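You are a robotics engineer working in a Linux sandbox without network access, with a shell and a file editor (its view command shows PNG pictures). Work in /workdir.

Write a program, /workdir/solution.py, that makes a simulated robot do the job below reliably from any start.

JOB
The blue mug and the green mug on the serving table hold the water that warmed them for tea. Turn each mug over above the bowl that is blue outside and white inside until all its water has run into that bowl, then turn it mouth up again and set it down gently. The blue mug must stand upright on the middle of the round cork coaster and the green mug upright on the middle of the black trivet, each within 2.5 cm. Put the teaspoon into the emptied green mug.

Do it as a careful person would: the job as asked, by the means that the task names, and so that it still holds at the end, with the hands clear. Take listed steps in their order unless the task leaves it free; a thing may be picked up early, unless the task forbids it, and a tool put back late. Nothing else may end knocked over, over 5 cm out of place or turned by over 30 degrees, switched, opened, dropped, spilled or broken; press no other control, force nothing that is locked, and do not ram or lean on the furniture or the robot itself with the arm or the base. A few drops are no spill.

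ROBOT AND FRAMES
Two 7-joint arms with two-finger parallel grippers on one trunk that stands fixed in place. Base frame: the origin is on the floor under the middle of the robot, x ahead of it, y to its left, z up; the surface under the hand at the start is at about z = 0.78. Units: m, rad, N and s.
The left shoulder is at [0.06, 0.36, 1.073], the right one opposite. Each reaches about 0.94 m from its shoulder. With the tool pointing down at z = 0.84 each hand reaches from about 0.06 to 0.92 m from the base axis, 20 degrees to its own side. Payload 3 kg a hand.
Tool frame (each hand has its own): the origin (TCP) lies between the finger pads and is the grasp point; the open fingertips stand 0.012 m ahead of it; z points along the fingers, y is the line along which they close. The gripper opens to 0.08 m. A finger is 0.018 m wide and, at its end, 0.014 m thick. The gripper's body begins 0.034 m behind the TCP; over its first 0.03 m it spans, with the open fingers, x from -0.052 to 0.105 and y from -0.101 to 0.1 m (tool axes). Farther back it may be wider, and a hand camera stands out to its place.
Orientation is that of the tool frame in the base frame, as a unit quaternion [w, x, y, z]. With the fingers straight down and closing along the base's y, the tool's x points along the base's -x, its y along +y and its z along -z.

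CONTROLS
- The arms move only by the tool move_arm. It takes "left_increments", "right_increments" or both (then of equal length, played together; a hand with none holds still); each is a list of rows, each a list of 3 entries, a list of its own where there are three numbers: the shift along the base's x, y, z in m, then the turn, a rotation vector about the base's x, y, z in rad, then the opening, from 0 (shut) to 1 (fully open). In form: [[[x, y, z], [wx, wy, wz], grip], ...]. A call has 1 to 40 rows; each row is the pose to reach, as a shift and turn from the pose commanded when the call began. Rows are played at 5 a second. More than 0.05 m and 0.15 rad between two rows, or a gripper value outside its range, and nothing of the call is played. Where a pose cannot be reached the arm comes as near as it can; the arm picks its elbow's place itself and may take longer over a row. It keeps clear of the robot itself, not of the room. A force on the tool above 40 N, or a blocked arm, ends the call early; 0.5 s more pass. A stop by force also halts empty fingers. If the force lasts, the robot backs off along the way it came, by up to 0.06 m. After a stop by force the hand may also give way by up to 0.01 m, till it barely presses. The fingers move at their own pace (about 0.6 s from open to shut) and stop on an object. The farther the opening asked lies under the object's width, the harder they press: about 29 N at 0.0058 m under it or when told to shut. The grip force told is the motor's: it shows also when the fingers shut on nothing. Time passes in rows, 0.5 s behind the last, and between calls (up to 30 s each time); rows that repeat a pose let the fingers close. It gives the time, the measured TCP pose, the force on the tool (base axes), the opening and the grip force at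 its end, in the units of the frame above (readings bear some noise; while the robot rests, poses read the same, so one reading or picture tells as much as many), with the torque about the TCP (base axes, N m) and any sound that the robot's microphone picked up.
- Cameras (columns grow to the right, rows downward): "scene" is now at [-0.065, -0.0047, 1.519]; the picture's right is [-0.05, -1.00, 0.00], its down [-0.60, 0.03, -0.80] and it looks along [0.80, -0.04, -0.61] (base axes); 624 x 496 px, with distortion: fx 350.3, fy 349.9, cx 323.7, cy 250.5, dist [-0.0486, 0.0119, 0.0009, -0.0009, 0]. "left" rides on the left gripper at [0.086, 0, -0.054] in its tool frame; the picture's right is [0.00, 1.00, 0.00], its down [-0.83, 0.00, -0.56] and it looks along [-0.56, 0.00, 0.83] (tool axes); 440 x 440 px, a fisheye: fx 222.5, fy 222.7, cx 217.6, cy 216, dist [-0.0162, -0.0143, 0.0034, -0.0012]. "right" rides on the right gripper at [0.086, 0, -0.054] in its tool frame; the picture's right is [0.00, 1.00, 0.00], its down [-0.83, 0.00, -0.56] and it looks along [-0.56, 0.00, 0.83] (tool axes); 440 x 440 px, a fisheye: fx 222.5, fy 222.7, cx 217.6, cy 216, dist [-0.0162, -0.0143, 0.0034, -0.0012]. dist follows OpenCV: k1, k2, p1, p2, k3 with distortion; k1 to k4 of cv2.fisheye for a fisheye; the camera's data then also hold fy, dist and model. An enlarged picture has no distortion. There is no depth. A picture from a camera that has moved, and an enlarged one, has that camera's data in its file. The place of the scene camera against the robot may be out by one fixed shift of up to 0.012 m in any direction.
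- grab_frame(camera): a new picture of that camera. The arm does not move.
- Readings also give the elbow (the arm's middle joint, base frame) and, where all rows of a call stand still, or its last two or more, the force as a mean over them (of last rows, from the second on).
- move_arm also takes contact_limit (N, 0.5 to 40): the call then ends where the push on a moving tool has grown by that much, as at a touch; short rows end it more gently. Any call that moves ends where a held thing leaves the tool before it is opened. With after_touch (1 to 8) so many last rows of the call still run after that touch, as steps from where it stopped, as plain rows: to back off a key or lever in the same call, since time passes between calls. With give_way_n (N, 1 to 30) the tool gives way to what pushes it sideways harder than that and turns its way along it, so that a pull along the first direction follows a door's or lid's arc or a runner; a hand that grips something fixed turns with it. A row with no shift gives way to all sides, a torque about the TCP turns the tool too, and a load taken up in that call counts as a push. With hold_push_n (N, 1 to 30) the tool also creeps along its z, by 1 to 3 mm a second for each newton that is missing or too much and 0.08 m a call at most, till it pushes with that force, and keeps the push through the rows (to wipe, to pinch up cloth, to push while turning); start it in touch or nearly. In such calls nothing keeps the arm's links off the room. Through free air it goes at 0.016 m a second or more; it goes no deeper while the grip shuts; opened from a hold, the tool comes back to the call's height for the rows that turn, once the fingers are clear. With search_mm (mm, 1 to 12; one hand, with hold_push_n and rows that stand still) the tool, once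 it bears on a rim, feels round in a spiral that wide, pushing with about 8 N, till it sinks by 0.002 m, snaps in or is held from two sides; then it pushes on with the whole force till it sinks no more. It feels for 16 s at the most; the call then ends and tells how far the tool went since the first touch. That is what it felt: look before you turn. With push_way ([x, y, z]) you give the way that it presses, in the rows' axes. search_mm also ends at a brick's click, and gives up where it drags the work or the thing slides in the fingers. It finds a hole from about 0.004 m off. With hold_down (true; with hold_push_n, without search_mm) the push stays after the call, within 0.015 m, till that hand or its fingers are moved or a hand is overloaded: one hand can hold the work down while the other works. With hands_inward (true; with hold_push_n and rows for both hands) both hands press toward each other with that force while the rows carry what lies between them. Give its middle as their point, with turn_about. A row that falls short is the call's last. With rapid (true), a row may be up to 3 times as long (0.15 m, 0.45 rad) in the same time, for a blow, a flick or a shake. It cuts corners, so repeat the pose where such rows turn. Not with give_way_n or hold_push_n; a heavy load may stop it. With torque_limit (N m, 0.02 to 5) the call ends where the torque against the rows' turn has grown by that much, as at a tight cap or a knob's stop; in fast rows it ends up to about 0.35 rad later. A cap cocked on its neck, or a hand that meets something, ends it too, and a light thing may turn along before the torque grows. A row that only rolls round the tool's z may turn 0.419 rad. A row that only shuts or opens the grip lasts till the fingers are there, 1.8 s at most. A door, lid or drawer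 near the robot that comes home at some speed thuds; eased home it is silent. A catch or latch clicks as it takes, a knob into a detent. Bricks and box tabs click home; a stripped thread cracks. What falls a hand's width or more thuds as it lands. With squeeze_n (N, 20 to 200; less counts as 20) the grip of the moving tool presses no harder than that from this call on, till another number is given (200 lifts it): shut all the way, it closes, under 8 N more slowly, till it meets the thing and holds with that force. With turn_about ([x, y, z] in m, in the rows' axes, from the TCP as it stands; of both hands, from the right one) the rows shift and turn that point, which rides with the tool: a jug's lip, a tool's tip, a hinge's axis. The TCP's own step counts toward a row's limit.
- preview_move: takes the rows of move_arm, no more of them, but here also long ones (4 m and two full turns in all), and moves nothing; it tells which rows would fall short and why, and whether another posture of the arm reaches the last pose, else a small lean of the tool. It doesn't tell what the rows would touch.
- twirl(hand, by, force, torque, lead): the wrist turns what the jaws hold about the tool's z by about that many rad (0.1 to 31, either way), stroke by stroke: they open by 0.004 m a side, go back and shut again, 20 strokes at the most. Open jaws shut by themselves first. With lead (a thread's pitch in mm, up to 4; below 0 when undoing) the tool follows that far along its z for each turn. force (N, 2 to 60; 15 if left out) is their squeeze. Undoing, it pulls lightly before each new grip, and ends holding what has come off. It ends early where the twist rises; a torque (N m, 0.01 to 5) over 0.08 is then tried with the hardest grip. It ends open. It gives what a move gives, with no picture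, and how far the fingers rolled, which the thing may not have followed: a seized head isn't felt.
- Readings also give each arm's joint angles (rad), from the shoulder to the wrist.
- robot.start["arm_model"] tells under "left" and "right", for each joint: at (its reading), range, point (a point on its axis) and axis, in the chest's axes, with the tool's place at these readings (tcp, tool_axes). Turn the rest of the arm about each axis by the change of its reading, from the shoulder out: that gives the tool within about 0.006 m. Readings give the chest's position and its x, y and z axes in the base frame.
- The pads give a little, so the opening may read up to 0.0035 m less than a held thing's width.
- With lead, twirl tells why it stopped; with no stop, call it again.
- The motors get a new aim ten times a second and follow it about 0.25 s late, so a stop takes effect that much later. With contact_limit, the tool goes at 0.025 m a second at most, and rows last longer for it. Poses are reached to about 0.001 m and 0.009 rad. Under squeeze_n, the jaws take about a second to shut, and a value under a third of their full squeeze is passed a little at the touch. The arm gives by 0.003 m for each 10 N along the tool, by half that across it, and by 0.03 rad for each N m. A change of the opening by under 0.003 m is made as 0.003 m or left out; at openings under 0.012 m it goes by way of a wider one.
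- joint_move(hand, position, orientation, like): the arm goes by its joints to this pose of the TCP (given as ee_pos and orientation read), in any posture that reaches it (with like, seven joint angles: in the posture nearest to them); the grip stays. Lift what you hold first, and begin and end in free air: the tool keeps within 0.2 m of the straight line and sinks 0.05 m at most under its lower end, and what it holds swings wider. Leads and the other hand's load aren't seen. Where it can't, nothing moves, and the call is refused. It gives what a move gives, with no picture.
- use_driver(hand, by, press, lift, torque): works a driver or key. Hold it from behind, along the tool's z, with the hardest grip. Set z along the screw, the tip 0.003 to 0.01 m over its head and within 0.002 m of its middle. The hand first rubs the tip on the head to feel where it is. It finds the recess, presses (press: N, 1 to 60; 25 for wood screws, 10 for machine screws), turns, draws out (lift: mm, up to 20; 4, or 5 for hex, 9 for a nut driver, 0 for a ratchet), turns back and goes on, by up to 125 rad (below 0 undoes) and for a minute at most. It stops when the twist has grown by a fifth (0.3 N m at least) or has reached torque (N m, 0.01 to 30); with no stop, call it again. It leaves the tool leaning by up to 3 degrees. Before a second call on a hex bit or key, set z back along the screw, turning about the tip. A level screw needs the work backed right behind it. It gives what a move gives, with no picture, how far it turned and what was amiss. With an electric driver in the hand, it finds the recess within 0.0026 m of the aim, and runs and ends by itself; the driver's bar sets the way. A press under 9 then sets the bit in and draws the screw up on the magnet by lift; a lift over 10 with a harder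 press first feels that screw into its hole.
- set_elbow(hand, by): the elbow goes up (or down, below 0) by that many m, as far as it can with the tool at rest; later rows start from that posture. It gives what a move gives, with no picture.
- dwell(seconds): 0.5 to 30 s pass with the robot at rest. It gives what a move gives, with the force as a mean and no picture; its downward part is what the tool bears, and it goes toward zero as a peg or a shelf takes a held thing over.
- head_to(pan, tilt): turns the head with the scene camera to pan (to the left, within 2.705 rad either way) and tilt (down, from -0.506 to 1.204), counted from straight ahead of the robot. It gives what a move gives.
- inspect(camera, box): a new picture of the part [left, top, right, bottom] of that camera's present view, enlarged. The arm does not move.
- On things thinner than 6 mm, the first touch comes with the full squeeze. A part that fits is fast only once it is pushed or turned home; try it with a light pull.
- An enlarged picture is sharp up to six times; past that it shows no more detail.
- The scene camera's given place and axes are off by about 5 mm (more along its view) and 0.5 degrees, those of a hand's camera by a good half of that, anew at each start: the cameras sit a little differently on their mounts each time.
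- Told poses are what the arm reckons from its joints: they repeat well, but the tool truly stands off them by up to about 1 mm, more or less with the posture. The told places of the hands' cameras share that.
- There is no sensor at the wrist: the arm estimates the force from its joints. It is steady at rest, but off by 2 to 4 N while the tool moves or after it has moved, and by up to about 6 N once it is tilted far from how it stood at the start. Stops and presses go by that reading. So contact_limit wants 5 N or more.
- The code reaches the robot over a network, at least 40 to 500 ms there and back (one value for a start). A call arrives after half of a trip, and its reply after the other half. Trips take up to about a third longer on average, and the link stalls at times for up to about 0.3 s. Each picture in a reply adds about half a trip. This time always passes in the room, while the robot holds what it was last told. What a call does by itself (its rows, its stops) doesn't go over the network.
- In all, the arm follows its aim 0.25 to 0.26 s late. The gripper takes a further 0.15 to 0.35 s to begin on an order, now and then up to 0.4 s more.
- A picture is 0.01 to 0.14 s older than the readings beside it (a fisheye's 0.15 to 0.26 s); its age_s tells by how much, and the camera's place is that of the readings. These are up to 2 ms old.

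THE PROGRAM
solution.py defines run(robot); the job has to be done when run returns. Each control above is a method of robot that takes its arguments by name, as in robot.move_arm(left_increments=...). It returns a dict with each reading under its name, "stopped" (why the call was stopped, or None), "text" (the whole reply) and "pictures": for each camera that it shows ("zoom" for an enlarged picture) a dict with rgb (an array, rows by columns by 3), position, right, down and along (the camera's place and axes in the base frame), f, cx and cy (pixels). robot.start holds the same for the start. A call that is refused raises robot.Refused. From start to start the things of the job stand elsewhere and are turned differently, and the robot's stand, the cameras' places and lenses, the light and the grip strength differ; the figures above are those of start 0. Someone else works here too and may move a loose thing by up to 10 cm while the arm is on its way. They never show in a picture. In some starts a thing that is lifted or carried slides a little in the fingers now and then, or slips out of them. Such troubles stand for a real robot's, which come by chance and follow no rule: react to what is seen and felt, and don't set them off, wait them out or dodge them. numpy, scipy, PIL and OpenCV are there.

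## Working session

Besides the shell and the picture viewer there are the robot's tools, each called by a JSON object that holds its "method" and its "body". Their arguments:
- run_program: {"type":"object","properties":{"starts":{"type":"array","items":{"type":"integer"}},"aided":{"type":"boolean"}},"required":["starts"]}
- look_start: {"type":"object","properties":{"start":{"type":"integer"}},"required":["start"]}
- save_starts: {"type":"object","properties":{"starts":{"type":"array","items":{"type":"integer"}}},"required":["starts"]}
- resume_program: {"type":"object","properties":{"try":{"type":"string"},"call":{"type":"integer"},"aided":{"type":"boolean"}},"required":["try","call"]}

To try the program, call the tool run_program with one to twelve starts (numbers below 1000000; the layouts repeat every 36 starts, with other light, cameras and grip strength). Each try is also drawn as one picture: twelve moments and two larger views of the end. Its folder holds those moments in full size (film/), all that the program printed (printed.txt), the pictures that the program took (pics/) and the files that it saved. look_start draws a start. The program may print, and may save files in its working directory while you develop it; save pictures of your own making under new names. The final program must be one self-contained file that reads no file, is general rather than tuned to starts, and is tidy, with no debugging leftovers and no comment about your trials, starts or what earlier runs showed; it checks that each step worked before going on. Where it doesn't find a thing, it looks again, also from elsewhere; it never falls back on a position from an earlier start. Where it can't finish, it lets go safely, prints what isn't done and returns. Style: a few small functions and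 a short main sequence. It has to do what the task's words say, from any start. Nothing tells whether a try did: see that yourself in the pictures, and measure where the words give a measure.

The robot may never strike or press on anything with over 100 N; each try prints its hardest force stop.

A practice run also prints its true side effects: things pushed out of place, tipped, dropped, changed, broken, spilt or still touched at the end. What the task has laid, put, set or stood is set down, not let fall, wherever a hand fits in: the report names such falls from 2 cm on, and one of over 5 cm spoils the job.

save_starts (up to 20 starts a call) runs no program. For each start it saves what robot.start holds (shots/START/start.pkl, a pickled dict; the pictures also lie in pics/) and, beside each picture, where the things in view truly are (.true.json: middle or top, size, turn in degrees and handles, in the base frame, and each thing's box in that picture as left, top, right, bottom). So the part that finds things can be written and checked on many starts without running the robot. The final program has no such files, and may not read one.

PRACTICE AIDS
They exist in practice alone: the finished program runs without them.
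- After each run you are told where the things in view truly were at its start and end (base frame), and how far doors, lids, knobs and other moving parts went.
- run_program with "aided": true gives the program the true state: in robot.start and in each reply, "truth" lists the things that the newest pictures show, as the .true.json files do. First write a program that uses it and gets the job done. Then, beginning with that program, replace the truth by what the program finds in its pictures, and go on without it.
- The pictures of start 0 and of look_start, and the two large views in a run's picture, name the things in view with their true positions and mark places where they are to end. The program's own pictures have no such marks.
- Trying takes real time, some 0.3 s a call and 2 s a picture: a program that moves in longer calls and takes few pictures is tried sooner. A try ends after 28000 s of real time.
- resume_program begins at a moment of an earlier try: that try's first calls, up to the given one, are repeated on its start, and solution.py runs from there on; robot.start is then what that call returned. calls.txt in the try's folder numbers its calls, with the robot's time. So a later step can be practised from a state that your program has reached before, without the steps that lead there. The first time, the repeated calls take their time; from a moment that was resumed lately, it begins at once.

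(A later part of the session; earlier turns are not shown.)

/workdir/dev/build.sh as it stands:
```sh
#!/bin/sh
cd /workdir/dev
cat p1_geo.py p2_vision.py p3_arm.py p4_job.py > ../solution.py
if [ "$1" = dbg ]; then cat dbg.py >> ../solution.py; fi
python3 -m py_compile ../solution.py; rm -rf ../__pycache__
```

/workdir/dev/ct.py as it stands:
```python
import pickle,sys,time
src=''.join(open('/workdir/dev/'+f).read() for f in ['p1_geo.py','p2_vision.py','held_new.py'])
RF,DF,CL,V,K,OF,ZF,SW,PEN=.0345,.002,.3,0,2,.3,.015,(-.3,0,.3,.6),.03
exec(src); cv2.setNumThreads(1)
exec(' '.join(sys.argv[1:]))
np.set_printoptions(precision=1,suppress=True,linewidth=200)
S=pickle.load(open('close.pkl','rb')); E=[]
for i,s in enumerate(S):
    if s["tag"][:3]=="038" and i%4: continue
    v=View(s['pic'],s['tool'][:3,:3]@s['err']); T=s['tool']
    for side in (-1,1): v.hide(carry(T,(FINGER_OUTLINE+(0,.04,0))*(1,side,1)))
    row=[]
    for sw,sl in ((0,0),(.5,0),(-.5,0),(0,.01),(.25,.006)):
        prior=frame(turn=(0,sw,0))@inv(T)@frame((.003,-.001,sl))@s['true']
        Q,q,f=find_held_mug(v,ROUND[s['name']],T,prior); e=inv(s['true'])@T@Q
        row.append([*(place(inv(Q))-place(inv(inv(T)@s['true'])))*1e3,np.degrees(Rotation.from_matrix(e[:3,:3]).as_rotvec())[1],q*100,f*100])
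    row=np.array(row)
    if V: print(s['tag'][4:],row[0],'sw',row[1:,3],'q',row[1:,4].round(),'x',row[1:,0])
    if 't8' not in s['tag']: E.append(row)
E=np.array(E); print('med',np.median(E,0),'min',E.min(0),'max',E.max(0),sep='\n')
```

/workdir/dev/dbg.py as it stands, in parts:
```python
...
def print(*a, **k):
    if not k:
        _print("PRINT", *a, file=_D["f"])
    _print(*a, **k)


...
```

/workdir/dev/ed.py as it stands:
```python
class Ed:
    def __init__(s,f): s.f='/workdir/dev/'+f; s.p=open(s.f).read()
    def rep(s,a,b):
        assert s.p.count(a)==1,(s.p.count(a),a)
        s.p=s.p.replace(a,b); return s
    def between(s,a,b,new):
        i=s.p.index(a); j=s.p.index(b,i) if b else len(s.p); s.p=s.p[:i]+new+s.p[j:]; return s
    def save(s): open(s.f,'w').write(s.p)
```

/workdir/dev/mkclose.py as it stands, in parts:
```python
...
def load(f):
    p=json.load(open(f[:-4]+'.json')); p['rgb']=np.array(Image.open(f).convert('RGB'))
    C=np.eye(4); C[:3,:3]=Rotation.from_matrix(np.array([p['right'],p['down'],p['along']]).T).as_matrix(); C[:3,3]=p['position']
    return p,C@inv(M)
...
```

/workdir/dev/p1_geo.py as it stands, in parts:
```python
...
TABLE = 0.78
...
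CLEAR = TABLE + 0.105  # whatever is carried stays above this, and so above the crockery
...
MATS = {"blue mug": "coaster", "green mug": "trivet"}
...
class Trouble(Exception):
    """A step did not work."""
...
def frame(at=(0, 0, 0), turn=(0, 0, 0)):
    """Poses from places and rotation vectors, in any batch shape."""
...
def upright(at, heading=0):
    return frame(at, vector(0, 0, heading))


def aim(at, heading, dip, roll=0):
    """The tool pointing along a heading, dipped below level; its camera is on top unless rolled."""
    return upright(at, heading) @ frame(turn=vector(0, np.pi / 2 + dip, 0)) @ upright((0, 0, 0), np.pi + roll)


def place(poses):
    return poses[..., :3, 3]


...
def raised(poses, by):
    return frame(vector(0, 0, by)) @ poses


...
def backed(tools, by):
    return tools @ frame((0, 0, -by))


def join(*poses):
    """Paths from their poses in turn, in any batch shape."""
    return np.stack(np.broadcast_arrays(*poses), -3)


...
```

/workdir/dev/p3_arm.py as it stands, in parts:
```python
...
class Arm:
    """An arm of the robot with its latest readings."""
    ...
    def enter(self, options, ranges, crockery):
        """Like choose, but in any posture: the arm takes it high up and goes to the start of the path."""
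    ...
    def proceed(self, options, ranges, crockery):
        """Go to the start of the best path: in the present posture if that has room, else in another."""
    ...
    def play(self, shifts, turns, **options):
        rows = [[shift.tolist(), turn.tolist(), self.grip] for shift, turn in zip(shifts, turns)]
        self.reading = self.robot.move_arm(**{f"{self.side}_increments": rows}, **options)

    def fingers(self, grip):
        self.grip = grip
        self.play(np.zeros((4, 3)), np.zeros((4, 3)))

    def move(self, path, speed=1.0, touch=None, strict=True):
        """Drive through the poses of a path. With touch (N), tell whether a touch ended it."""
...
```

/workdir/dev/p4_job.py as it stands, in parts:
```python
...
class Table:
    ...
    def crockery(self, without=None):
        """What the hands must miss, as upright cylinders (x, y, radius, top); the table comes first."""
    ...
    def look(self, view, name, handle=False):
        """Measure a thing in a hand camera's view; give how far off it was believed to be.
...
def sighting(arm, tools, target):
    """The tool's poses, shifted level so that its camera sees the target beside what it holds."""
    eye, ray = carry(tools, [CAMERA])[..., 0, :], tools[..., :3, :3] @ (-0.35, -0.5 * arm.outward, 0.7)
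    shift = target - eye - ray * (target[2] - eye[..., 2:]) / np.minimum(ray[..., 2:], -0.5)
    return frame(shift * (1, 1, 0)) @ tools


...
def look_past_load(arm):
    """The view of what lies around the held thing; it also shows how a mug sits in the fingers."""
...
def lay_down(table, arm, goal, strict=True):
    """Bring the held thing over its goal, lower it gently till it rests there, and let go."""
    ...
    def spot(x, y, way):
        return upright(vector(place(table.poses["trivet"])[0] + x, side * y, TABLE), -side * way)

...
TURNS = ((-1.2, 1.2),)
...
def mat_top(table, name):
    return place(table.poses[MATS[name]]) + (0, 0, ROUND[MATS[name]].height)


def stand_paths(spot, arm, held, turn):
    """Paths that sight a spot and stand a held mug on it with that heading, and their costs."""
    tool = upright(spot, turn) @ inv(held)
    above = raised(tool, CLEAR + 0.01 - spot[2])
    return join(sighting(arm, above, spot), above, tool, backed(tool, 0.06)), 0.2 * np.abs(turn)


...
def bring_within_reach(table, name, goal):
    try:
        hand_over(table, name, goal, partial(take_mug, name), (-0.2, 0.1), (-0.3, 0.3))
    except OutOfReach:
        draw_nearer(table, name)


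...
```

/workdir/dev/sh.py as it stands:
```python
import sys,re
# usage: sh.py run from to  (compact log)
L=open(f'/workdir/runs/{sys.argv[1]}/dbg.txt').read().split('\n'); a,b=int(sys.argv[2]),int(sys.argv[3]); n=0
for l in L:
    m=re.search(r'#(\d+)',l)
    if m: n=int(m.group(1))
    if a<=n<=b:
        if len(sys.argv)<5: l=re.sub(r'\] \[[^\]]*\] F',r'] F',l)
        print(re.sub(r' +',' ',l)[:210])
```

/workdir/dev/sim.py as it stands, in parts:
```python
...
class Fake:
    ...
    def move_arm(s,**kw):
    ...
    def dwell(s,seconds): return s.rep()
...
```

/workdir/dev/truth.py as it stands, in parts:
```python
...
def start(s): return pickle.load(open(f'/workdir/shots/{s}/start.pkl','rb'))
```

View /workdir/runs/039_start14/film.png

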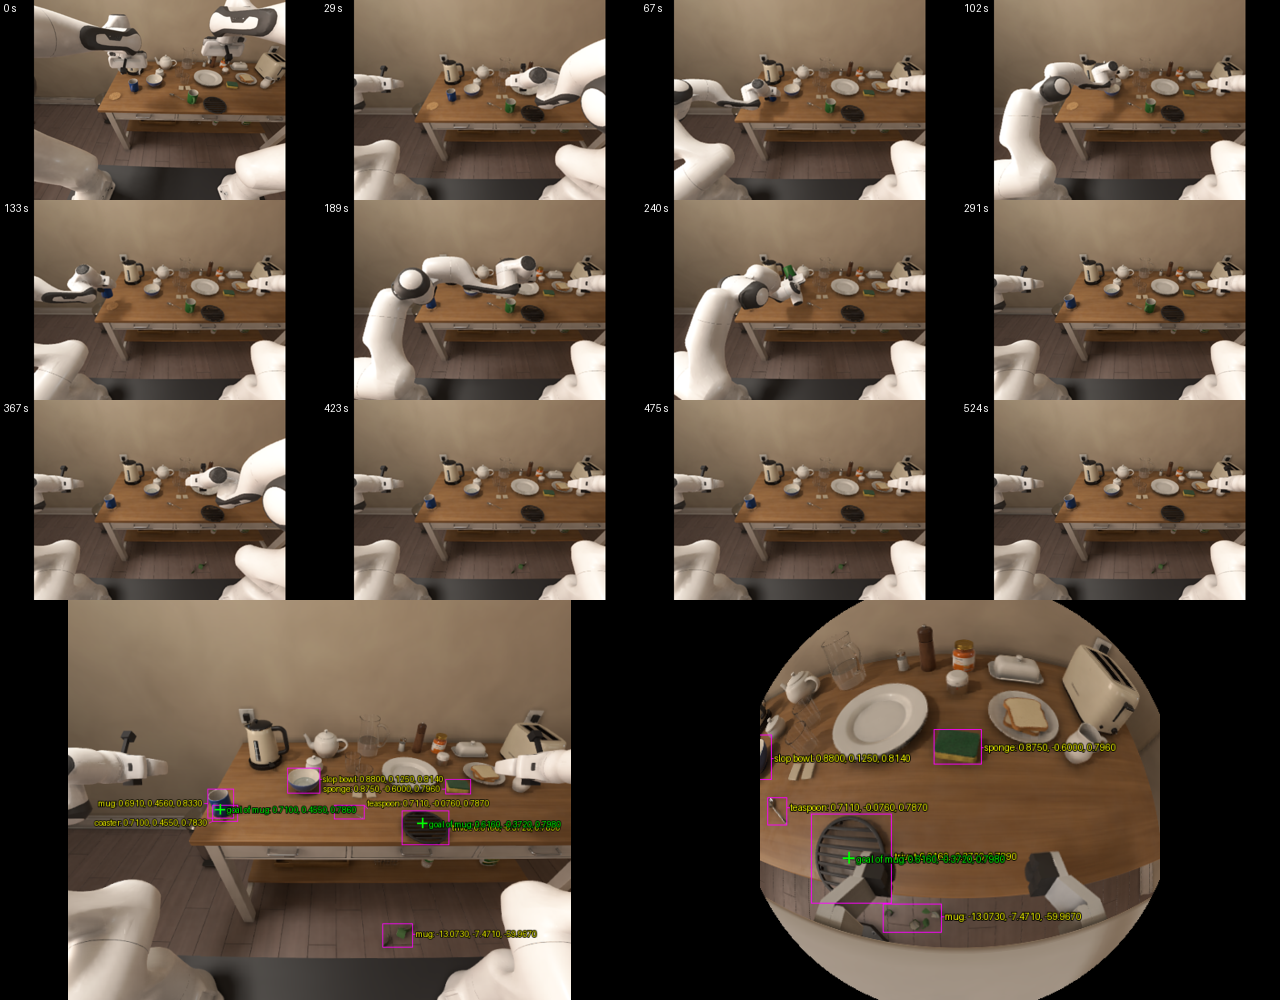

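```bash
cd /workdir/dev; ls; cat exb.sh; cat ex7.py | head -60; cat ../runs/036_start23/ex.txt | cut -c1-150; sed -n 100,120p ../runs/039_start14/calls.txt
```

```text
bak
bak2
build.sh
c1.py
c2.py
c3.py
c4.py
c5.py
c6.py
c7.py
c8.py
c9.py
ck.py
ck2.py
ck3.py
close.pkl
cork.pkl
ct.py
cv1.py
d1.py
dbg.py
e1.py
e2.py
e3.py
e4.py
e5.py
e6.py
ed.py
ev.py
ex1.py
ex2.py
ex3.py
ex4.py
ex5.py
ex6.py
ex6r.py
ex7.py
ex8.py
ex9.py
exb.sh
finds.pkl
ft.py
held.pkl
held_new.py
hn.py
hr.sh
ht.py
ht2.py
hv.png
hv.py
hv2.py
k1.py
k2.py
k3.py
k4.py
k5.py
k6.py
k7.py
kin.py
layouts.pkl
lib0.py
m0.png
m1.png
m2.png
m3.png
mkclose.py
mkfind.py
mkset.py
mont.py
mp.py
mv.py
o1
o2
p1_geo.py
p2_vision.py
p3_arm.py
p4_job.py
p4_old.py
padref.npy
pic.py
r2.py
rect.py
s2.py
s3.py
s4.py
sc.py
sh.py
sim.py
simall.sh
simall.txt
st.py
sv.py
sx.py
t
t1.py
t2.py
t5.py
truth.py
v.png
vis.py
vm.py
vt.py
wl.py
wr.py
wr2.py
#!/bin/sh
cd /workdir/dev; f=$1; shift
(cat p1_geo.py p2_vision.py p3_arm.py p4_job.py; echo; for a in "$@"; do echo "$a"; done; cat $f) > ../solution.py
python3 -m py_compile ../solution.py; rm -rf ../__pycache__


# ---- experiment: carry in short calls
def run(robot):
    np.set_printoptions(precision=3, suppress=True)
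    for i in range(22):
        r = robot.move_arm(left_increments=[[[0.0007, -0.007, 0], [0, 0, 0], 0], [[0.0014, -0.014, 0], [0, 0, 0], 0]])
        t = min([t for t in r["truth"] if t["name"] == "mug"], key=lambda t: norm(np.array(t["centre"]) - r["left_ee_pos"]))
        print(r["clock"], r["left_ee_pos"], r["left_opening"], r["left_wrist_force"], r["left_torque"], np.array(t["centre"]) - r["left_ee_pos"], t["tilt"], r["stopped"])
        if r["stopped"]:
            break
blue mug left [55.  -0.5] [ 23.9   3.   93.4 163.5  10.8 143.2   2.1]
above op 0.044 0.0 F [-0.9 -1.2  0.7] dev [ 48.7   1.5 -80.8] ([0.876, 0.395, 0.827], 180.0, 0) 
back50 op 0.08 0.1 F [-2.5 -0.7  0.3] dev [49.4 -0.4 -0.6] ([0.876, 0.395, 0.827], 180.0, 0) 
back30 op 0.08 0.2 F [-1.5 -0.2 -0.1] dev [30.  -0.6 -0.5] ([0.876, 0.395, 0.827], 180.0, 0) 
in op 0.08 0.0 F [-2.4 -0.1  0.1] dev [ 1.1  0.3 -0.2] ([0.877, 0.395, 0.827], -179.0, 0) 
shut op 0.0775 28.0 F [-1.6 -0.3  0. ] dev [ 1.1  0.2 -0.3] ([0.877, 0.395, 0.827], -179.0, 0) 
TROUBLE the left arm was stopped: stopped in row 7 (left hand): the held thing left the tool; the commanded pose is now the measured one
{'name': 'mug', 'centre': [0.879, 0.395, 0.827], 'size': [0.116, 0.078, 0.095], 'yaw': -179.0, 'tilt': 0, 'foot_top_z': [0.78, 0.875], 'handles': [[0.
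blue mug left [50.8  3.1] [ 37.7  -7.8 102.1 157.6  34.6 147.1   1.1]
above op 0.0798 0.1 F [-1.7 -0.8  0.2] dev [ 50.3   2.6 -80.1] ([0.879, 0.395, 0.827], -179.0, 0) 
back50 op 0.0798 0.1 F [-2.1 -1.2 -0.2] dev [49.4  2.3 -0.2] ([0.879, 0.395, 0.827], -179.0, 0) 
back30 op 0.0798 0.1 F [-2.1 -1.3  0.5] dev [29.9  1.7 -0.5] ([0.879, 0.395, 0.827], -179.0, 0) 
in op 0.0798 0.0 F [-3.2  0.  -0.3] dev [-0.4 -0.1 -1. ] ([0.879, 0.395, 0.827], -179.0, 0) 
shut op 0.0784 28.0 F [-2.6 -0.4 -0.2] dev [-0.5  0.  -0.8] ([0.879, 0.395, 0.827], -180.0, 0) 
lifted op 0.0779 27.2 F [-2.6 -0.5 -3.5] dev [ 0.9  0.1 -1.1] ([0.879, 0.395, 0.937], -177.0, 0) 
at bowl op 0.0779 26.7 F [-1.5 -0.5 -4.4] dev [ 1.1  0.  -0.1] ([0.877, 0.114, 0.932], -163.0, 0) 
pour6 op 0.0779 26.8 F [-1.2 -1.3 -5.9] dev [ 0.5 -0.  -0.7] ([0.905, 0.146, 0.946], 153.0, 45) 
pour9 op 0.0779 26.2 F [-1.6 -2.2 -5.4] dev [-0.   0.5 -0.7] ([0.916, 0.138, 0.958], 140.0, 78) 
pour11 op 0.0778 26.5 F [-1.9 -0.7 -5.2] dev [-0.1  0.8 -0.8] ([0.91, 0.12, 0.982], 142.0, 101) 
pour15 op 0.0778 26.4 F [-0.6 -3.4 -5.9] dev [ 0.3 -0.8 -1.4] ([0.877, 0.081, 1.041], 174.0, 145) 
back op 0.0778 25.6 F [-1.2 -0.8 -4.3] dev [ 0.9 -0.4 -0.8] ([0.878, 0.115, 0.932], -161.0, 0) 
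over mat op 0.0777 26.7 F [-0.2 -0.8 -3. ] dev [ 0.8 -0.4 -0.4] ([0.632, 0.29, 0.944], 176.0, 0) 
low op 0.0777 26.6 F [-1.8 -1.1 -2.9] dev [ 2.  -0.4  0. ] ([0.633, 0.289, 0.853], 176.0, 0) 
down op 0.0777 25.7 F [-2.4 -1.1 -3.5] dev [ 1.  -0.4 -0.3] ([0.633, 0.289, 0.834], 176.0, 0) stopped in row 12 (left hand): the force on the tool cha
open op 0.08 0.1 F [-2.  -0.9 -0.7] dev [ 2.  -0.3 -1.4] ([0.634, 0.289, 0.833], 176.0, 0) 
up op 0.08 0.0 F [-1.1 -0.9 -0.9] dev [  2.5   0.  -61. ] ([0.634, 0.289, 0.833], 177.0, 0) 
green mug right [48.7 -0.2] [-29.1   2.7  93.  162.6  17.7 149.    2.3]
above op 0.08 0.0 F [-0.4  0.2  0.8] dev [ 51.5   5.2 -80.1] ([0.746, -0.221, 0.827], 180.0, 0) 
back50 op 0.08 0.1 F [-0.3 -1.2  0.8] dev [49.9  1.1 -1.3] ([0.746, -0.221, 0.827], 180.0, 0) 
back30 op 0.08 0.2 F [-1.1  0.2  0.1] dev [30.5  2.9 -0. ] ([0.746, -0.221, 0.827], 180.0, 0) 
in op 0.08 0.1 F [-1.8 -0.1  0.4] dev [ 5.1  2.4 -0.6] ([0.751, -0.22, 0.827], 173.0, 0) 
shut op 0.079 27.9 F [-1.7  0.1  0.6] dev [ 5.4  2.3 -0.6] ([0.751, -0.22, 0.827], 172.0, 0) 
lifted op 0.0785 28.3 F [ 1.3 -1.2 -3.9] dev [ 5.2  2.  -1.4] ([0.752, -0.221, 0.936], 175.0, 1) 
at bowl op 0.0785 27.7 F [ 0.2 -1.7 -2.7] dev [ 5.   1.8 -0.6] ([0.876, 0.007, 0.931], 173.0, 1) 
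pour6 op 0.0785 28.5 F [-0.1 -0.2 -3.6] dev [ 5.4  1.7 -1. ] ([0.904, -0.017, 0.946], -148.0, 43) 
pour9 op 0.0785 28.5 F [ 0.  -0.3 -4.2] dev [ 4.9  1.5 -0.3] ([0.913, -0.008, 0.948], -134.0, 74) 
pour11 op 0.0785 27.9 F [ 0.2 -1.1 -2.9] dev [ 4.6  1.6 -0.6] ([0.906, 0.005, 0.973], -135.0, 97) 
pour15 op 0.0785 28.3 F [-1.1 -0.8 -4. ] dev [ 5.5  1.7 -1. ] ([0.868, 0.042, 1.036], -165.0, 145) 
back op 0.0785 28.0 F [-0.5  0.2 -1.9] dev [ 4.9  2.2 -1.4] ([0.876, 0.007, 0.931], 173.0, 1) 
over mat op 0.0785 27.8 F [-0.5 -1.2 -2.8] dev [ 5.5  2.  -1.3] ([0.679, -0.403, 0.954], 170.0, 1) 
low op 0.0785 27.8 F [ 0.  -0.8 -2.4] dev [ 5.7  2.4 -0.6] ([0.679, -0.402, 0.865], 171.0, 1) 
down op 0.0785 28.2 F [-1.  -0.6  0.3] dev [ 4.9  1.7 -0.8] ([0.678, -0.403, 0.846], 171.0, 1) stopped in row 12 (right hand): the force on the tool c
open op 0.08 0.0 F [-1.2 -0.2  1.1] dev [ 4.8  2.5 -0.7] ([0.678, -0.402, 0.846], 171.0, 1) 
up op 0.08 0.1 F [-1.5  0.1 -0.7] dev [  5.1   1.6 -62.3] ([0.678, -0.403, 0.845], 171.0, 0) 
100 290.2 s head_to
101 290.6 s grab_frame
102 291.2 s inspect
103 291.7 s inspect
104 292.2 s inspect
105 311.6 s joint_move
106 313.9 s move_arm
107 315.6 s move_arm
108 315.9 s grab_frame
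109 318.6 s move_arm
110 318.9 s grab_frame
111 323.0 s move_arm
112 323.4 s grab_frame
113 325.2 s move_arm
114 327.3 s move_arm
115 330.6 s move_arm
116 334.8 s move_arm
117 337.0 s move_arm
118 339.5 s move_arm
119 341.1 s move_arm
120 345.0 s joint_move
```

```bash
cd /workdir/dev; cat > ex10.py <<'EOF'


# ---- experiment: carry in short calls
def run(robot):
    np.set_printoptions(precision=3, suppress=True, linewidth=200)
    for i in range(N):
        r = robot.move_arm(right_increments=[[list(np.array(STEP) * k), [0, 0, 0], 0] for k in (.5, 1)])
        t = min([t for t in r["truth"] if t["name"] == "mug"], key=lambda t: norm(np.array(t["centre"]) - r["right_ee_pos"]))
        print(r["clock"], r["right_ee_pos"], r["right_opening"], r["right_gripper_force"], np.array(t["centre"]) - r["right_ee_pos"], t["tilt"], (r["stopped"] or "")[-70:])
        if r["stopped"]:
            break
EOF
sh exb.sh ex10.py "N=24;STEP=(0.004,-0.009,0)"
```

```text
(no output)
```

{"method": "resume_program", "body": {"try": "039_start14", "call": 115, "aided": true}}

```text
start 14: the program ran to its end; ended at 348 s after 13 calls; force stops 0; side effects: mug tipped; mug was dropped, not set down; mug was let fall 11 cm into its place; picture: runs/040_start14/film.png
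truly, at the start (base frame, m): mug middle [0.784, 0.3, 0.827], turned 180.0 degrees; slop bowl middle [0.88, 0.125, 0.814], turned 97.0 degrees; coaster top [0.71, 0.455, 0.786], turned -84.0 degrees; mug middle [0.646, -0.197, 0.827], turned 180.0 degrees; trivet top [0.616, -0.372, 0.798], turned 91.0 degrees; teaspoon middle [0.711, -0.076, 0.787], turned 62.0 degrees; trivet middle [0.616, -0.372, 0.789], turned 91.0 degrees; coaster middle [0.71, 0.455, 0.783], turned -84.0 degrees
truly, at the end (base frame, m): mug middle [0.691, 0.456, 0.833], turned 180.0 degrees; slop bowl middle [0.88, 0.125, 0.814], turned 97.0 degrees; coaster top [0.71, 0.455, 0.786], turned -84.0 degrees; mug middle [0.78, -0.225, 0.814], turned 131.0 degrees; trivet top [0.615, -0.373, 0.798], turned 91.0 degrees; teaspoon middle [0.711, -0.076, 0.787], turned 62.0 degrees; trivet middle [0.615, -0.373, 0.789], turned 91.0 degrees; tea bag middle [0.834, -0.184, 0.784]; tea bag middle [0.833, -0.122, 0.784]; tumbler middle [0.91, -0.155, 0.826], turned -90.0 degrees; middle serving table drawer middle [0.764, -0.35, 0.662], slid to 0.0 (shut 0.0, open 0.34); dinner plate middle [0.97, -0.39, 0.805], turned -178.0 degrees; dinner plate middle [0.97, -0.391, 0.799], turned 176.0 degrees; dinner plate middle [0.97, -0.39, 0.792], turned 162.0 degrees; coaster middle [0.71, 0.455, 0.783], turned -84.0 degrees; sponge middle [0.875, -0.6, 0.796]
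truly, parts that move: kettle switch turns from 0 (shut) to 14 (open) degrees: 0 at the start, 0 to 0 on the way, 0 at the end; kettle lid turns from 0 (shut) to 82 (open) degrees: -0 at the start, -0 to -0 on the way, -0 at the end; left serving table drawer slides from 0 (shut) to 340 (open) mm: 0 at the start, 0 to 0 on the way, 0 at the end; middle serving table drawer slides from 0 (shut) to 340 (open) mm: 0 at the start, 0 to 0 on the way, 0 at the end
331.9 [0.6675, -0.2049, 0.966] 0.0772 23.9 [-0.012  0.011 -0.029] 0 
333.1 [0.6715, -0.2142, 0.9665] 0.0772 24.4 [-0.012  0.01  -0.029] 0 
334.4 [0.6757, -0.2234, 0.9665] 0.0772 23.9 [-0.013  0.01  -0.029] 0 
335.7 [0.6799, -0.2325, 0.9663] 0.0772 24.1 [-0.013  0.011 -0.029] 0 
337.0 [0.6836, -0.2407, 0.9667] 0.0772 24.1 [-0.013  0.011 -0.029] 0 
338.3 [0.6877, -0.2506, 0.9666] 0.0772 23.7 [-0.013  0.011 -0.03 ] 0 
339.5 [0.6918, -0.2585, 0.966] 0.0772 23.9 [-0.013  0.011 -0.029] 0 
340.9 [0.6961, -0.2682, 0.9666] 0.0772 24.0 [-0.012  0.011 -0.03 ] 0 
342.2 [0.6993, -0.2773, 0.9659] 0.0772 24.2 [-0.012  0.01  -0.029] 0 
343.4 [0.7037, -0.2862, 0.9666] 0.0772 24.6 [-0.013  0.01  -0.029] 0 
344.8 [0.7077, -0.2949, 0.9667] 0.0772 23.9 [-0.013  0.011 -0.03 ] 0 
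346.0 [0.7118, -0.3041, 0.9664] 0.0772 23.9 [-0.013  0.01  -0.029] 0 
347.6 [0.7159, -0.3129, 0.9671] 0.0407 0.2 [ 0.08   0.072 -0.144] 88 e held thing left the tool; the commanded pose is now the measured one
```

```bash
cd /workdir/dev; ls ../shots/14; cat > ex11.py <<'EOF'


# ---- experiment: other holds at the same moment
import pickle
class R:
    def __init__(s, r):
        s._r = r; s.Refused = r.Refused; s.start = pickle.load(open("/workdir/shots/14/start.pkl", "rb"))
    def __getattr__(s, n): return getattr(s._r, n)
def run(robot):
    np.set_printoptions(precision=3, suppress=True, linewidth=200)
    robot = R(robot); arm = Arm(robot, "right"); arm.reading = robot.dwell(seconds=.5)
    mug = upright((0.6655, -0.197, TABLE), np.radians(-41))
    if KIND == "handle": g, op = aim((-.0645, 0, .0385), 0, np.radians(35)), .55; near = backed(g, .04)
    if KIND == "top": g, op = aim((0, 0, .095 - .031), 0, np.radians(88)), 1; near = frame((-.045, 0, 0)) @ g
    if KIND == "rim": g, op = aim((0, .0365, .095 - .031), 0, np.radians(88)), .5; near = backed(g, .05)
    arm.enter(lambda a: (join(raised(mug @ near, .09 + 0 * a), mug @ near, mug @ g, raised(mug @ g, .11), frame((.05, -.12, .11)) @ mug @ g), 0 * a), ((0, 1),), np.array([(0, 0, 9, TABLE)]))
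    arm.fingers(op); arm.move([mug @ near], .6); arm.move([mug @ g], .12, touch=8); arm.fingers(0)
    def rep():
        r = arm.reading
        t = min([t for t in r["truth"] if t["name"] == "mug"], key=lambda t: norm(np.array(t["centre"]) - r["right_ee_pos"]))
        print(r["right_ee_pos"], r["right_opening"], r["right_gripper_force"], np.array(t["centre"]) - r["right_ee_pos"], t["tilt"], (r["stopped"] or "")[-70:-50])
        return r["stopped"]
    rep(); arm.move([raised(arm.pose, .11)], .4, strict=False); rep()
    for i in range(8):
        arm.play(np.outer((.25, .5, .75, 1), (.01, -.023, 0)), np.zeros((4, 3)))
        if rep(): break
EOF
sh exb.sh ex11.py "KIND='handle'"
```

```text
pics
start.pkl
```

{"method": "resume_program", "body": {"try": "039_start14", "call": 104, "aided": true}}

```text
start 14: the program ran to its end; ended at 326 s after 14 calls; force stops 0; side effects: mug tipped; mug was dropped, not set down; mug was let fall 9 cm into its place; picture: runs/041_start14/film.png
truly, at the start (base frame, m): mug middle [0.784, 0.3, 0.827], turned 180.0 degrees; slop bowl middle [0.88, 0.125, 0.814], turned 97.0 degrees; coaster top [0.71, 0.455, 0.786], turned -84.0 degrees; mug middle [0.646, -0.197, 0.827], turned 180.0 degrees; trivet top [0.616, -0.372, 0.798], turned 91.0 degrees; teaspoon middle [0.711, -0.076, 0.787], turned 62.0 degrees; trivet middle [0.616, -0.372, 0.789], turned 91.0 degrees; coaster middle [0.71, 0.455, 0.783], turned -84.0 degrees
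truly, at the end (base frame, m): mug middle [0.691, 0.456, 0.833], turned 180.0 degrees; slop bowl middle [0.88, 0.125, 0.814], turned 97.0 degrees; coaster top [0.71, 0.455, 0.786], turned -84.0 degrees; mug middle [0.79, -0.196, 0.812], turned 62.0 degrees; trivet top [0.615, -0.373, 0.798], turned 91.0 degrees; teaspoon middle [0.711, -0.076, 0.787], turned 62.0 degrees; trivet middle [0.615, -0.373, 0.789], turned 91.0 degrees; tea bag middle [0.84, -0.176, 0.784]; tea bag middle [0.833, -0.122, 0.784]; tumbler middle [0.91, -0.155, 0.826], turned -90.0 degrees; middle serving table drawer middle [0.764, -0.35, 0.662], slid to 0.0 (shut 0.0, open 0.34); coaster middle [0.71, 0.455, 0.783], turned -84.0 degrees; dinner plate middle [0.97, -0.39, 0.805], turned -178.0 degrees; dinner plate middle [0.97, -0.391, 0.799], turned 176.0 degrees; dinner plate middle [0.97, -0.39, 0.792], turned 162.0 degrees; sponge middle [0.875, -0.6, 0.796]
truly, parts that move: kettle switch turns from 0 (shut) to 14 (open) degrees: 0 at the start, 0 to 0 on the way, 0 at the end; kettle lid turns from 0 (shut) to 82 (open) degrees: -0 at the start, -0 to -0 on the way, -0 at the end; left serving table drawer slides from 0 (shut) to 340 (open) mm: 0 at the start, 0 to 0 on the way, 0 at the end; middle serving table drawer slides from 0 (shut) to 340 (open) mm: 0 at the start, 0 to 0 on the way, 0 at the end
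[0.6162, -0.1542, 0.8186] 0.0139 23.9 [ 0.035 -0.032  0.009] 0 
[0.6167, -0.1544, 0.9277] 0.0139 23.8 [ 0.035 -0.032  0.009] 0 
[0.6262, -0.1771, 0.9279] 0.0139 24.4 [ 0.035 -0.032  0.009] 0 
[0.6367, -0.2005, 0.9283] 0.0139 23.8 [ 0.035 -0.032  0.009] 0 
[0.6465, -0.223, 0.9283] 0.0139 24.7 [ 0.036 -0.031  0.009] 0 
[0.6562, -0.2458, 0.9279] 0.0139 24.1 [ 0.035 -0.031  0.009] 0 
[0.6668, -0.2694, 0.9289] 0.0158 0.3 [ 0.032 -0.027 -0.056] 49 
[0.6671, -0.2701, 0.9284] 0.0 17.3 [ 0.123  0.074 -0.116] 89 e held thing left th
```

```bash
cd /workdir/dev
python3 - <<'EOF'
from ed import Ed
e=Ed('p4_job.py')
e.between('def stand_paths(','def bring_within_reach(','''def stand_paths(spot, arm, held, turn, sight=True):
    """Paths that stand a held mug on a spot with that heading, if need be sighting it first, and their costs."""
    tool = upright(spot, turn) @ inv(held)
    above = raised(tool, CLEAR + 0.01 - spot[2])
    return join(*[sighting(arm, above, spot)] * sight, above, tool, backed(tool, 0.06)), 0.2 * np.abs(turn)


def set_down(table, arm):
    """Stand the held mug on the middle of its mat; if that is too far, put it back for the other arm."""
    name = arm.load.name

    def go_to(spot, sight):
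        options = partial(stand_paths, spot, arm, arm.load.pose, sight=sight)
        return arm.proceed(options, TURNS, table.crockery(without=name))

    with suppress(OutOfReach):
        for _ in range(3):
            turn, = go_to(mat_top(table, name), sight=True)
            if table.look(look_past_load(arm), MATS[name]) < 0.04:
                return lay_down(table, arm, upright(mat_top(table, name), turn))
        raise Trouble(f"the {MATS[name]} does not stay in place")
    turn, = go_to(place(table.poses[name]), sight=False)
    lay_down(table, arm, upright(place(table.poses[name]), turn))


''').save()
EOF
sh build.sh dbg; python3 sh.py 039_start47 19 160 | grep -v "find \(coaster\|trivet\|teaspoon\|bowl\|green mug\|blue mug\) " | cut -c1-150 | grep -v "joint l\|joint r" | head -120
```

```text
 #20 66s move_ l 9 [0.858 0.133 0.994] F [-1. 1.8 -1. ] op 0.08 0.1 
 #21 67s move_ l 4 [0.858 0.133 0.994] F [-1.3 1.7 -1.3] op 0.0441 0.2 
 look blue mug off 4.4 heading 0.9
 #23 70s move_ l 9 [0.855 0.129 0.874] F [-1.1 0.6 3.2] op 0.0441 0.1 
 look blue mug off 0.2 heading 0.9
 #25 74s move_ l 14 [0.868 0.129 0.838] F [-1.2 1.7 1.2] op 0.0441 0.1 
 #26 76s move_ l 4 [0.868 0.129 0.838] F [-0.7 1. 1.1] op 0.0139 21.2 
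 #27 78s move_ l 7 [0.847 0.117 0.838] F [ 2.1 1.9 -1.6] op 0.0139 20.6 
 #28 79s move_ l 4 [0.847 0.117 0.838] F [ 1.5 1.6 -1.5] op 0.0279 0.1 
 #29 82s move_ l 8 [0.825 0.116 0.893] F [ 1. 0.9 -0.2] op 0.0279 0.0 
 #30 84s move_ l 10 [0.699 0.116 1.08 ] F [ 0.8 0.8 -1.6] op 0.0279 0.0 
SURVEY unseen [] ['blue mug 340', 'green mug 264']
 plan room 0.15 cost -0.36 [ 0.101 0.824 -0.013 0.882 -0.067 2.261 2.802 0.362 2.513 0.001]
 #38 114s move_ l 10 [0.875 0.119 0.952] F [ 0.7 1.3 -0.4] op 0.0279 0.0 
 #39 116s move_ l 4 [0.875 0.119 0.952] F [ 0.8 1.1 -0.4] op 0.08 0.1 
 look blue mug off 3.5 heading 1.4
 #41 118s move_ l 7 [0.873 0.118 0.863] F [-1.1 0.2 -0.9] op 0.08 0.0 
 look blue mug off 0.7 heading 1.4
 #43 121s move_ l 15 [0.916 0.118 0.862] F [-0.9 -0.1 -2.5] op 0.08 0.1 
 #45 123s move_ l 3 [0.916 0.117 0.861] F [-0.7 0.7 -2.1] op 0.08 0.0 
 #46 124s move_ l 4 [0.916 0.117 0.862] F [-0.2 0.6 -1.5] op 0.0775 20.8 
 #47 127s move_ l 12 [0.917 0.118 0.972] F [ 0.5 0. -4.7] op 0.0775 21.1 
 #48 held blue mug tcp [-1.565 0.362 81.642] dip 46.1 tilt 2 h 1 err [-1.8 -0.7 -0.2] yaw -179.0 tilt 0 z [0.89, 0.986]
 #49 132s move_ l 19 [0.608 0.273 0.966] F [ 2.2 0.8 -5.4] op 0.0775 20.8 
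 #50 held blue mug tcp [-1.519 0.341 80.68 ] dip 46.6 tilt 1 h 39 err [-1.2 -1.2 1.1] yaw -142.0 tilt 2 z [0.883, 0.981]
 look bowl off 6.1 heading 0.0
 plan room 0.36 cost -0.44 [ 0.199 0.917 -0.241 3.109 2.8 0.368 2.599 0. ]
 #52 140s move_ l 3 [0.615 0.271 0.966] F [ 0.6 1.9 -2.1] op 0.0775 21.1 
 #53 held blue mug tcp [-1.594 0.607 80.8 ] dip 47.2 tilt 1 h 41 err [-1. -1.9 0.5] yaw -140.0 tilt 1 z [0.883, 0.98]
 look bowl off 1.3 heading 0.0
 #54 146s move_ l 29 [0.758 0.243 0.958] F [ 0.6 1.5 -4.5] op 0.0775 20.9 
 #55 152s move_ l 28 [0.739 0.194 0.995] F [-0.4 0.7 -3.8] op 0.0775 20.8 
 #57 162s move_ l 30 [0.616 0.27 0.966] F [ 0.6 -2.4 -2.8] op 0.0775 21.1 
 #58 held blue mug tcp [-1.909 0.277 80.781] dip 48.9 tilt 2 h 40 err [-0.5 -1.2 1. ] yaw -140.0 tilt 1 z [0.883, 0.981]
 plan room 0.35 cost 0.15 [1.5 0.357]
 #64 170s move_ l 6 [0.696 0.187 0.975] F [ 0.8 3. -3.8] op 0.0775 21.1 
 #65 held blue mug tcp [-2.486 1.095 81.347] dip 48.9 tilt 0 h 20 err [-0.1 -0.5 0.5] yaw -160.0 tilt 1 z [0.893, 0.99]
 look coaster off 8.3 heading 0.0
 #66 174s move_ l 13 [0.736 0.399 0.975] F [-0.8 0.9 -2.8] op 0.0775 21.2 
 #67 held blue mug tcp [-2.082 0.47 81.005] dip 48.9 tilt 0 h 20 err [ 0.3 -0.5 0.7] yaw -160.0 tilt 1 z [0.893, 0.99]
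 #68 177s move_ l 10 [0.737 0.4 0.907] F [-1.7 0.3 -2.8] op 0.0775 21.5 
 #69 held blue mug tcp [-1.719 0.514 80.97 ] dip 48.9 tilt 0 h 21 err [-0.6 -1.3 0.7] yaw -160.0 tilt 1 z [0.825, 0.922]
 #70 180s move_ l 6 [0.737 0.4 0.879] F [-0.3 -0.3 -3.7] op 0.0775 21.3 
 #71 182s move_ l 15 [0.736 0.4 0.868] F [-0.4 2.7 -3. ] op 0.0775 21.0 STOP stopped in row 8 (left hand): the force on the tool changed by as much as
 #72 183s move_ l 4 [0.736 0.4 0.868] F [-0.2 1.9 -0.2] op 0.08 0.0 
 #73 185s move_ l 8 [0.699 0.386 0.913] F [ 0.1 -0.2 1.4] op 0.08 0.0 
 #74 188s move_ l 8 [0.699 0.387 1.08 ] F [-0.1 2.4 -0.5] op 0.08 0.1 
SURVEY unseen ['coaster'] ['blue mug 7', 'green mug 264']
 plan room 0.24 cost -0.22 [ 0.856 0.903 -0.105 0.408 0.484 2.17 3.101 -0.3 2.15 0.012]
 #82 214s move_ r 7 [ 0.655 -0.176 0.949] F [ 0.5 -0.2 0.2] op 0.08 0.1 
 #83 216s move_ r 4 [ 0.655 -0.176 0.949] F [ 0.6 -0.4 -0.1] op 0.08 0.0 
 look green mug off 4.6 heading -0.5
 #85 218s move_ r 8 [ 0.654 -0.17 0.859] F [ 1.2 -0.4 3.2] op 0.08 0.1 
 look green mug off 1.0 heading -0.5
 #87 222s move_ r 15 [ 0.697 -0.177 0.86 ] F [ 0.2 -0.7 -0.3] op 0.08 0.1 
 #89 223s move_ r 3 [ 0.699 -0.177 0.86 ] F [0.3 0.1 0.3] op 0.08 0.2 
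 #90 225s move_ r 4 [ 0.699 -0.177 0.86 ] F [ 0.5 -0.4 0.3] op 0.0785 21.0 
 #91 228s move_ r 12 [ 0.7 -0.177 0.969] F [ 1.5 1.2 -3.5] op 0.0785 21.1 
 #92 held green mug tcp [-1.458 1.014 79.533] dip 49.5 tilt 2 h -0 err [-1.3 -0.8 0.3] yaw 178.0 tilt 0 z [0.89, 0.985]
 #93 233s move_ r 19 [0.606 0.148 0.965] F [-0.9 -3.9 -3.1] op 0.0785 21.3 
 #94 held green mug tcp [-0.402 1.25 76.355] dip 50.0 tilt 1 h 69 err [ 0.7 -3.1 4.7] yaw -113.0 tilt 3 z [0.881, 0.982]
 look bowl off 4.3 heading 0.0
 plan room 0.32 cost -0.20 [ 1.12 0.456 0.441 1.759 3.017 -0.219 2.15 0.03 ]
 #99 243s move_ r 3 [0.596 0.138 0.962] F [-1.3 -1.8 -3.7] op 0.0785 21.0 
 #100 held green mug tcp [ 0.011 1.433 77.319] dip 50.0 tilt 0 h 72 err [-0.1 -2. 3.4] yaw -110.0 tilt 2 z [0.88, 0.979]
 look bowl off 1.0 heading 0.0
 #101 249s move_ r 26 [0.705 0.223 0.954] F [-0.7 -1.5 -3.4] op 0.0785 21.4 
 #102 255s move_ r 25 [0.727 0.188 0.978] F [-2. -1.1 -2.8] op 0.0785 21.0 
 #104 263s move_ r 27 [0.595 0.139 0.962] F [-0.3 -2.7 -4.5] op 0.0785 21.0 
 #105 held green mug tcp [-2.179 0.992 77.573] dip 55.2 tilt 5 h 71 err [ 0.3 -1.2 3.4] yaw -111.0 tilt 5 z [0.876, 0.981]
 plan room 0.34 cost 0.06 [-1.246 -0.001]
 #110 272s move_ r 16 [ 0.586 -0.258 0.972] F [ 2.4 0.2 -3.5] op 0.0785 21.0 
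 #111 held green mug tcp [-1.985 0.418 79.477] dip 54.1 tilt 1 h 0 err [-1. -0.1 0.3] yaw 178.0 tilt 0 z [0.893, 0.988]
 look trivet off 10.7 heading 0.0
 #112 276s move_ r 11 [ 0.643 -0.428 0.972] F [ 0.9 0.8 -1.7] op 0.0785 21.0 
 #113 held green mug tcp [-2.154 0.88 78.976] dip 55.2 tilt 1 h -0 err [ 0.5 -0.3 0.8] yaw 177.0 tilt 1 z [0.891, 0.989]
 #114 279s move_ r 9 [ 0.642 -0.428 0.917] F [-0.3 -1.2 -2.2] op 0.0785 20.7 
 #115 held green mug tcp [-2.668 1.219 79.054] dip 55.8 tilt 1 h 0 err [ 0.6 -1.1 0.8] yaw 178.0 tilt 0 z [0.837, 0.933]
 #116 281s move_ r 6 [ 0.64 -0.427 0.889] F [ 0.9 0.3 -2.2] op 0.0785 20.8 
 #117 284s move_ r 15 [ 0.641 -0.427 0.878] F [-0.9 0.5 -2.6] op 0.0783 21.1 STOP stopped in row 9 (right hand): the force on the tool changed by as m
 #118 285s move_ r 4 [ 0.641 -0.427 0.878] F [-0.5 0.3 0.3] op 0.08 0.0 
 #119 287s move_ r 8 [ 0.607 -0.424 0.927] F [1.2 0.5 2.5] op 0.08 0.1 
 #120 289s move_ r 8 [ 0.607 -0.424 1.08 ] F [ 0.6 -2. -0.7] op 0.08 0.1 
SURVEY unseen ['coaster'] ['blue mug 7', 'green mug 1']
 plan room 0.24 cost 0.07 [-0.02 -0.034 0.897 -0.758 0.006 -0.791 0.255]
 #131 316s move_ r 9 [0.642 0.024 0.898] F [ 0.2 -0.9 1. ] op 0.08 0.1 
 #132 318s move_ r 4 [0.643 0.023 0.898] F [ 1. -1.9 0.6] op 0.0441 0.0 
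 look teaspoon off 4.5 heading 4.0
 #134 321s move_ r 8 [0.701 0.032 0.827] F [ 1.6 -0.3 1.5] op 0.0441 0.0 
 look teaspoon off 2.0 heading 4.0
 #136 325s move_ r 14 [0.726 0.031 0.797] F [ 0.6 -0.2 1.8] op 0.0441 0.0 
 #137 327s move_ r 4 [0.726 0.031 0.796] F [ 0.6 -0.1 1.7] op 0.0068 21.2 
 #138 331s move_ r 15 [0.726 0.031 0.946] F [ 0.5 -0.4 -1. ] op 0.0068 21.1 
 plan room 0.46 cost 0.00 [-0.003 -1.154 0.251]
 #139 336s move_ r 14 [ 0.742 -0.308 1.014] F [ 0.9 -0.5 0.8] op 0.0068 20.8 
 #140 held teaspoon tcp [-34.419 -0. 15.993] dip 51.4 tilt 0 h -66 err [ 0.3 -2. 0.7] yaw -65.0 tilt 1 z [0.998, 1.013]
 look green mug off 10.3 heading -0.0
 #141 340s move_ r 14 [ 0.641 -0.425 1.035] F [-1.4 -1.4 -2. ] op 0.0068 20.8 
 #142 346s move_ r 23 [ 0.639 -0.424 0.914] F [-0.7 -0.6 -1.1] op 0.0068 21.3 
 #143 347s move_ r 4 [ 0.64 -0.424 0.914] F [-0.7 -0.3 -0.6] op 0.0209 0.1 
 #144 350s move_ r 8 [ 0.654 -0.457 0.962] F [-1.7 -1.8 -1.1] op 0.0209 0.1 
 #145 351s move_ r 6 [ 0.654 -0.457 1.081] F [-0.4 -2. -1.1] op 0.0209 0.0 
 changed 0.022
SURVEY unseen ['coaster', 'teaspoon'] ['blue mug 7', 'green mug 1']
PRINT Done.
```

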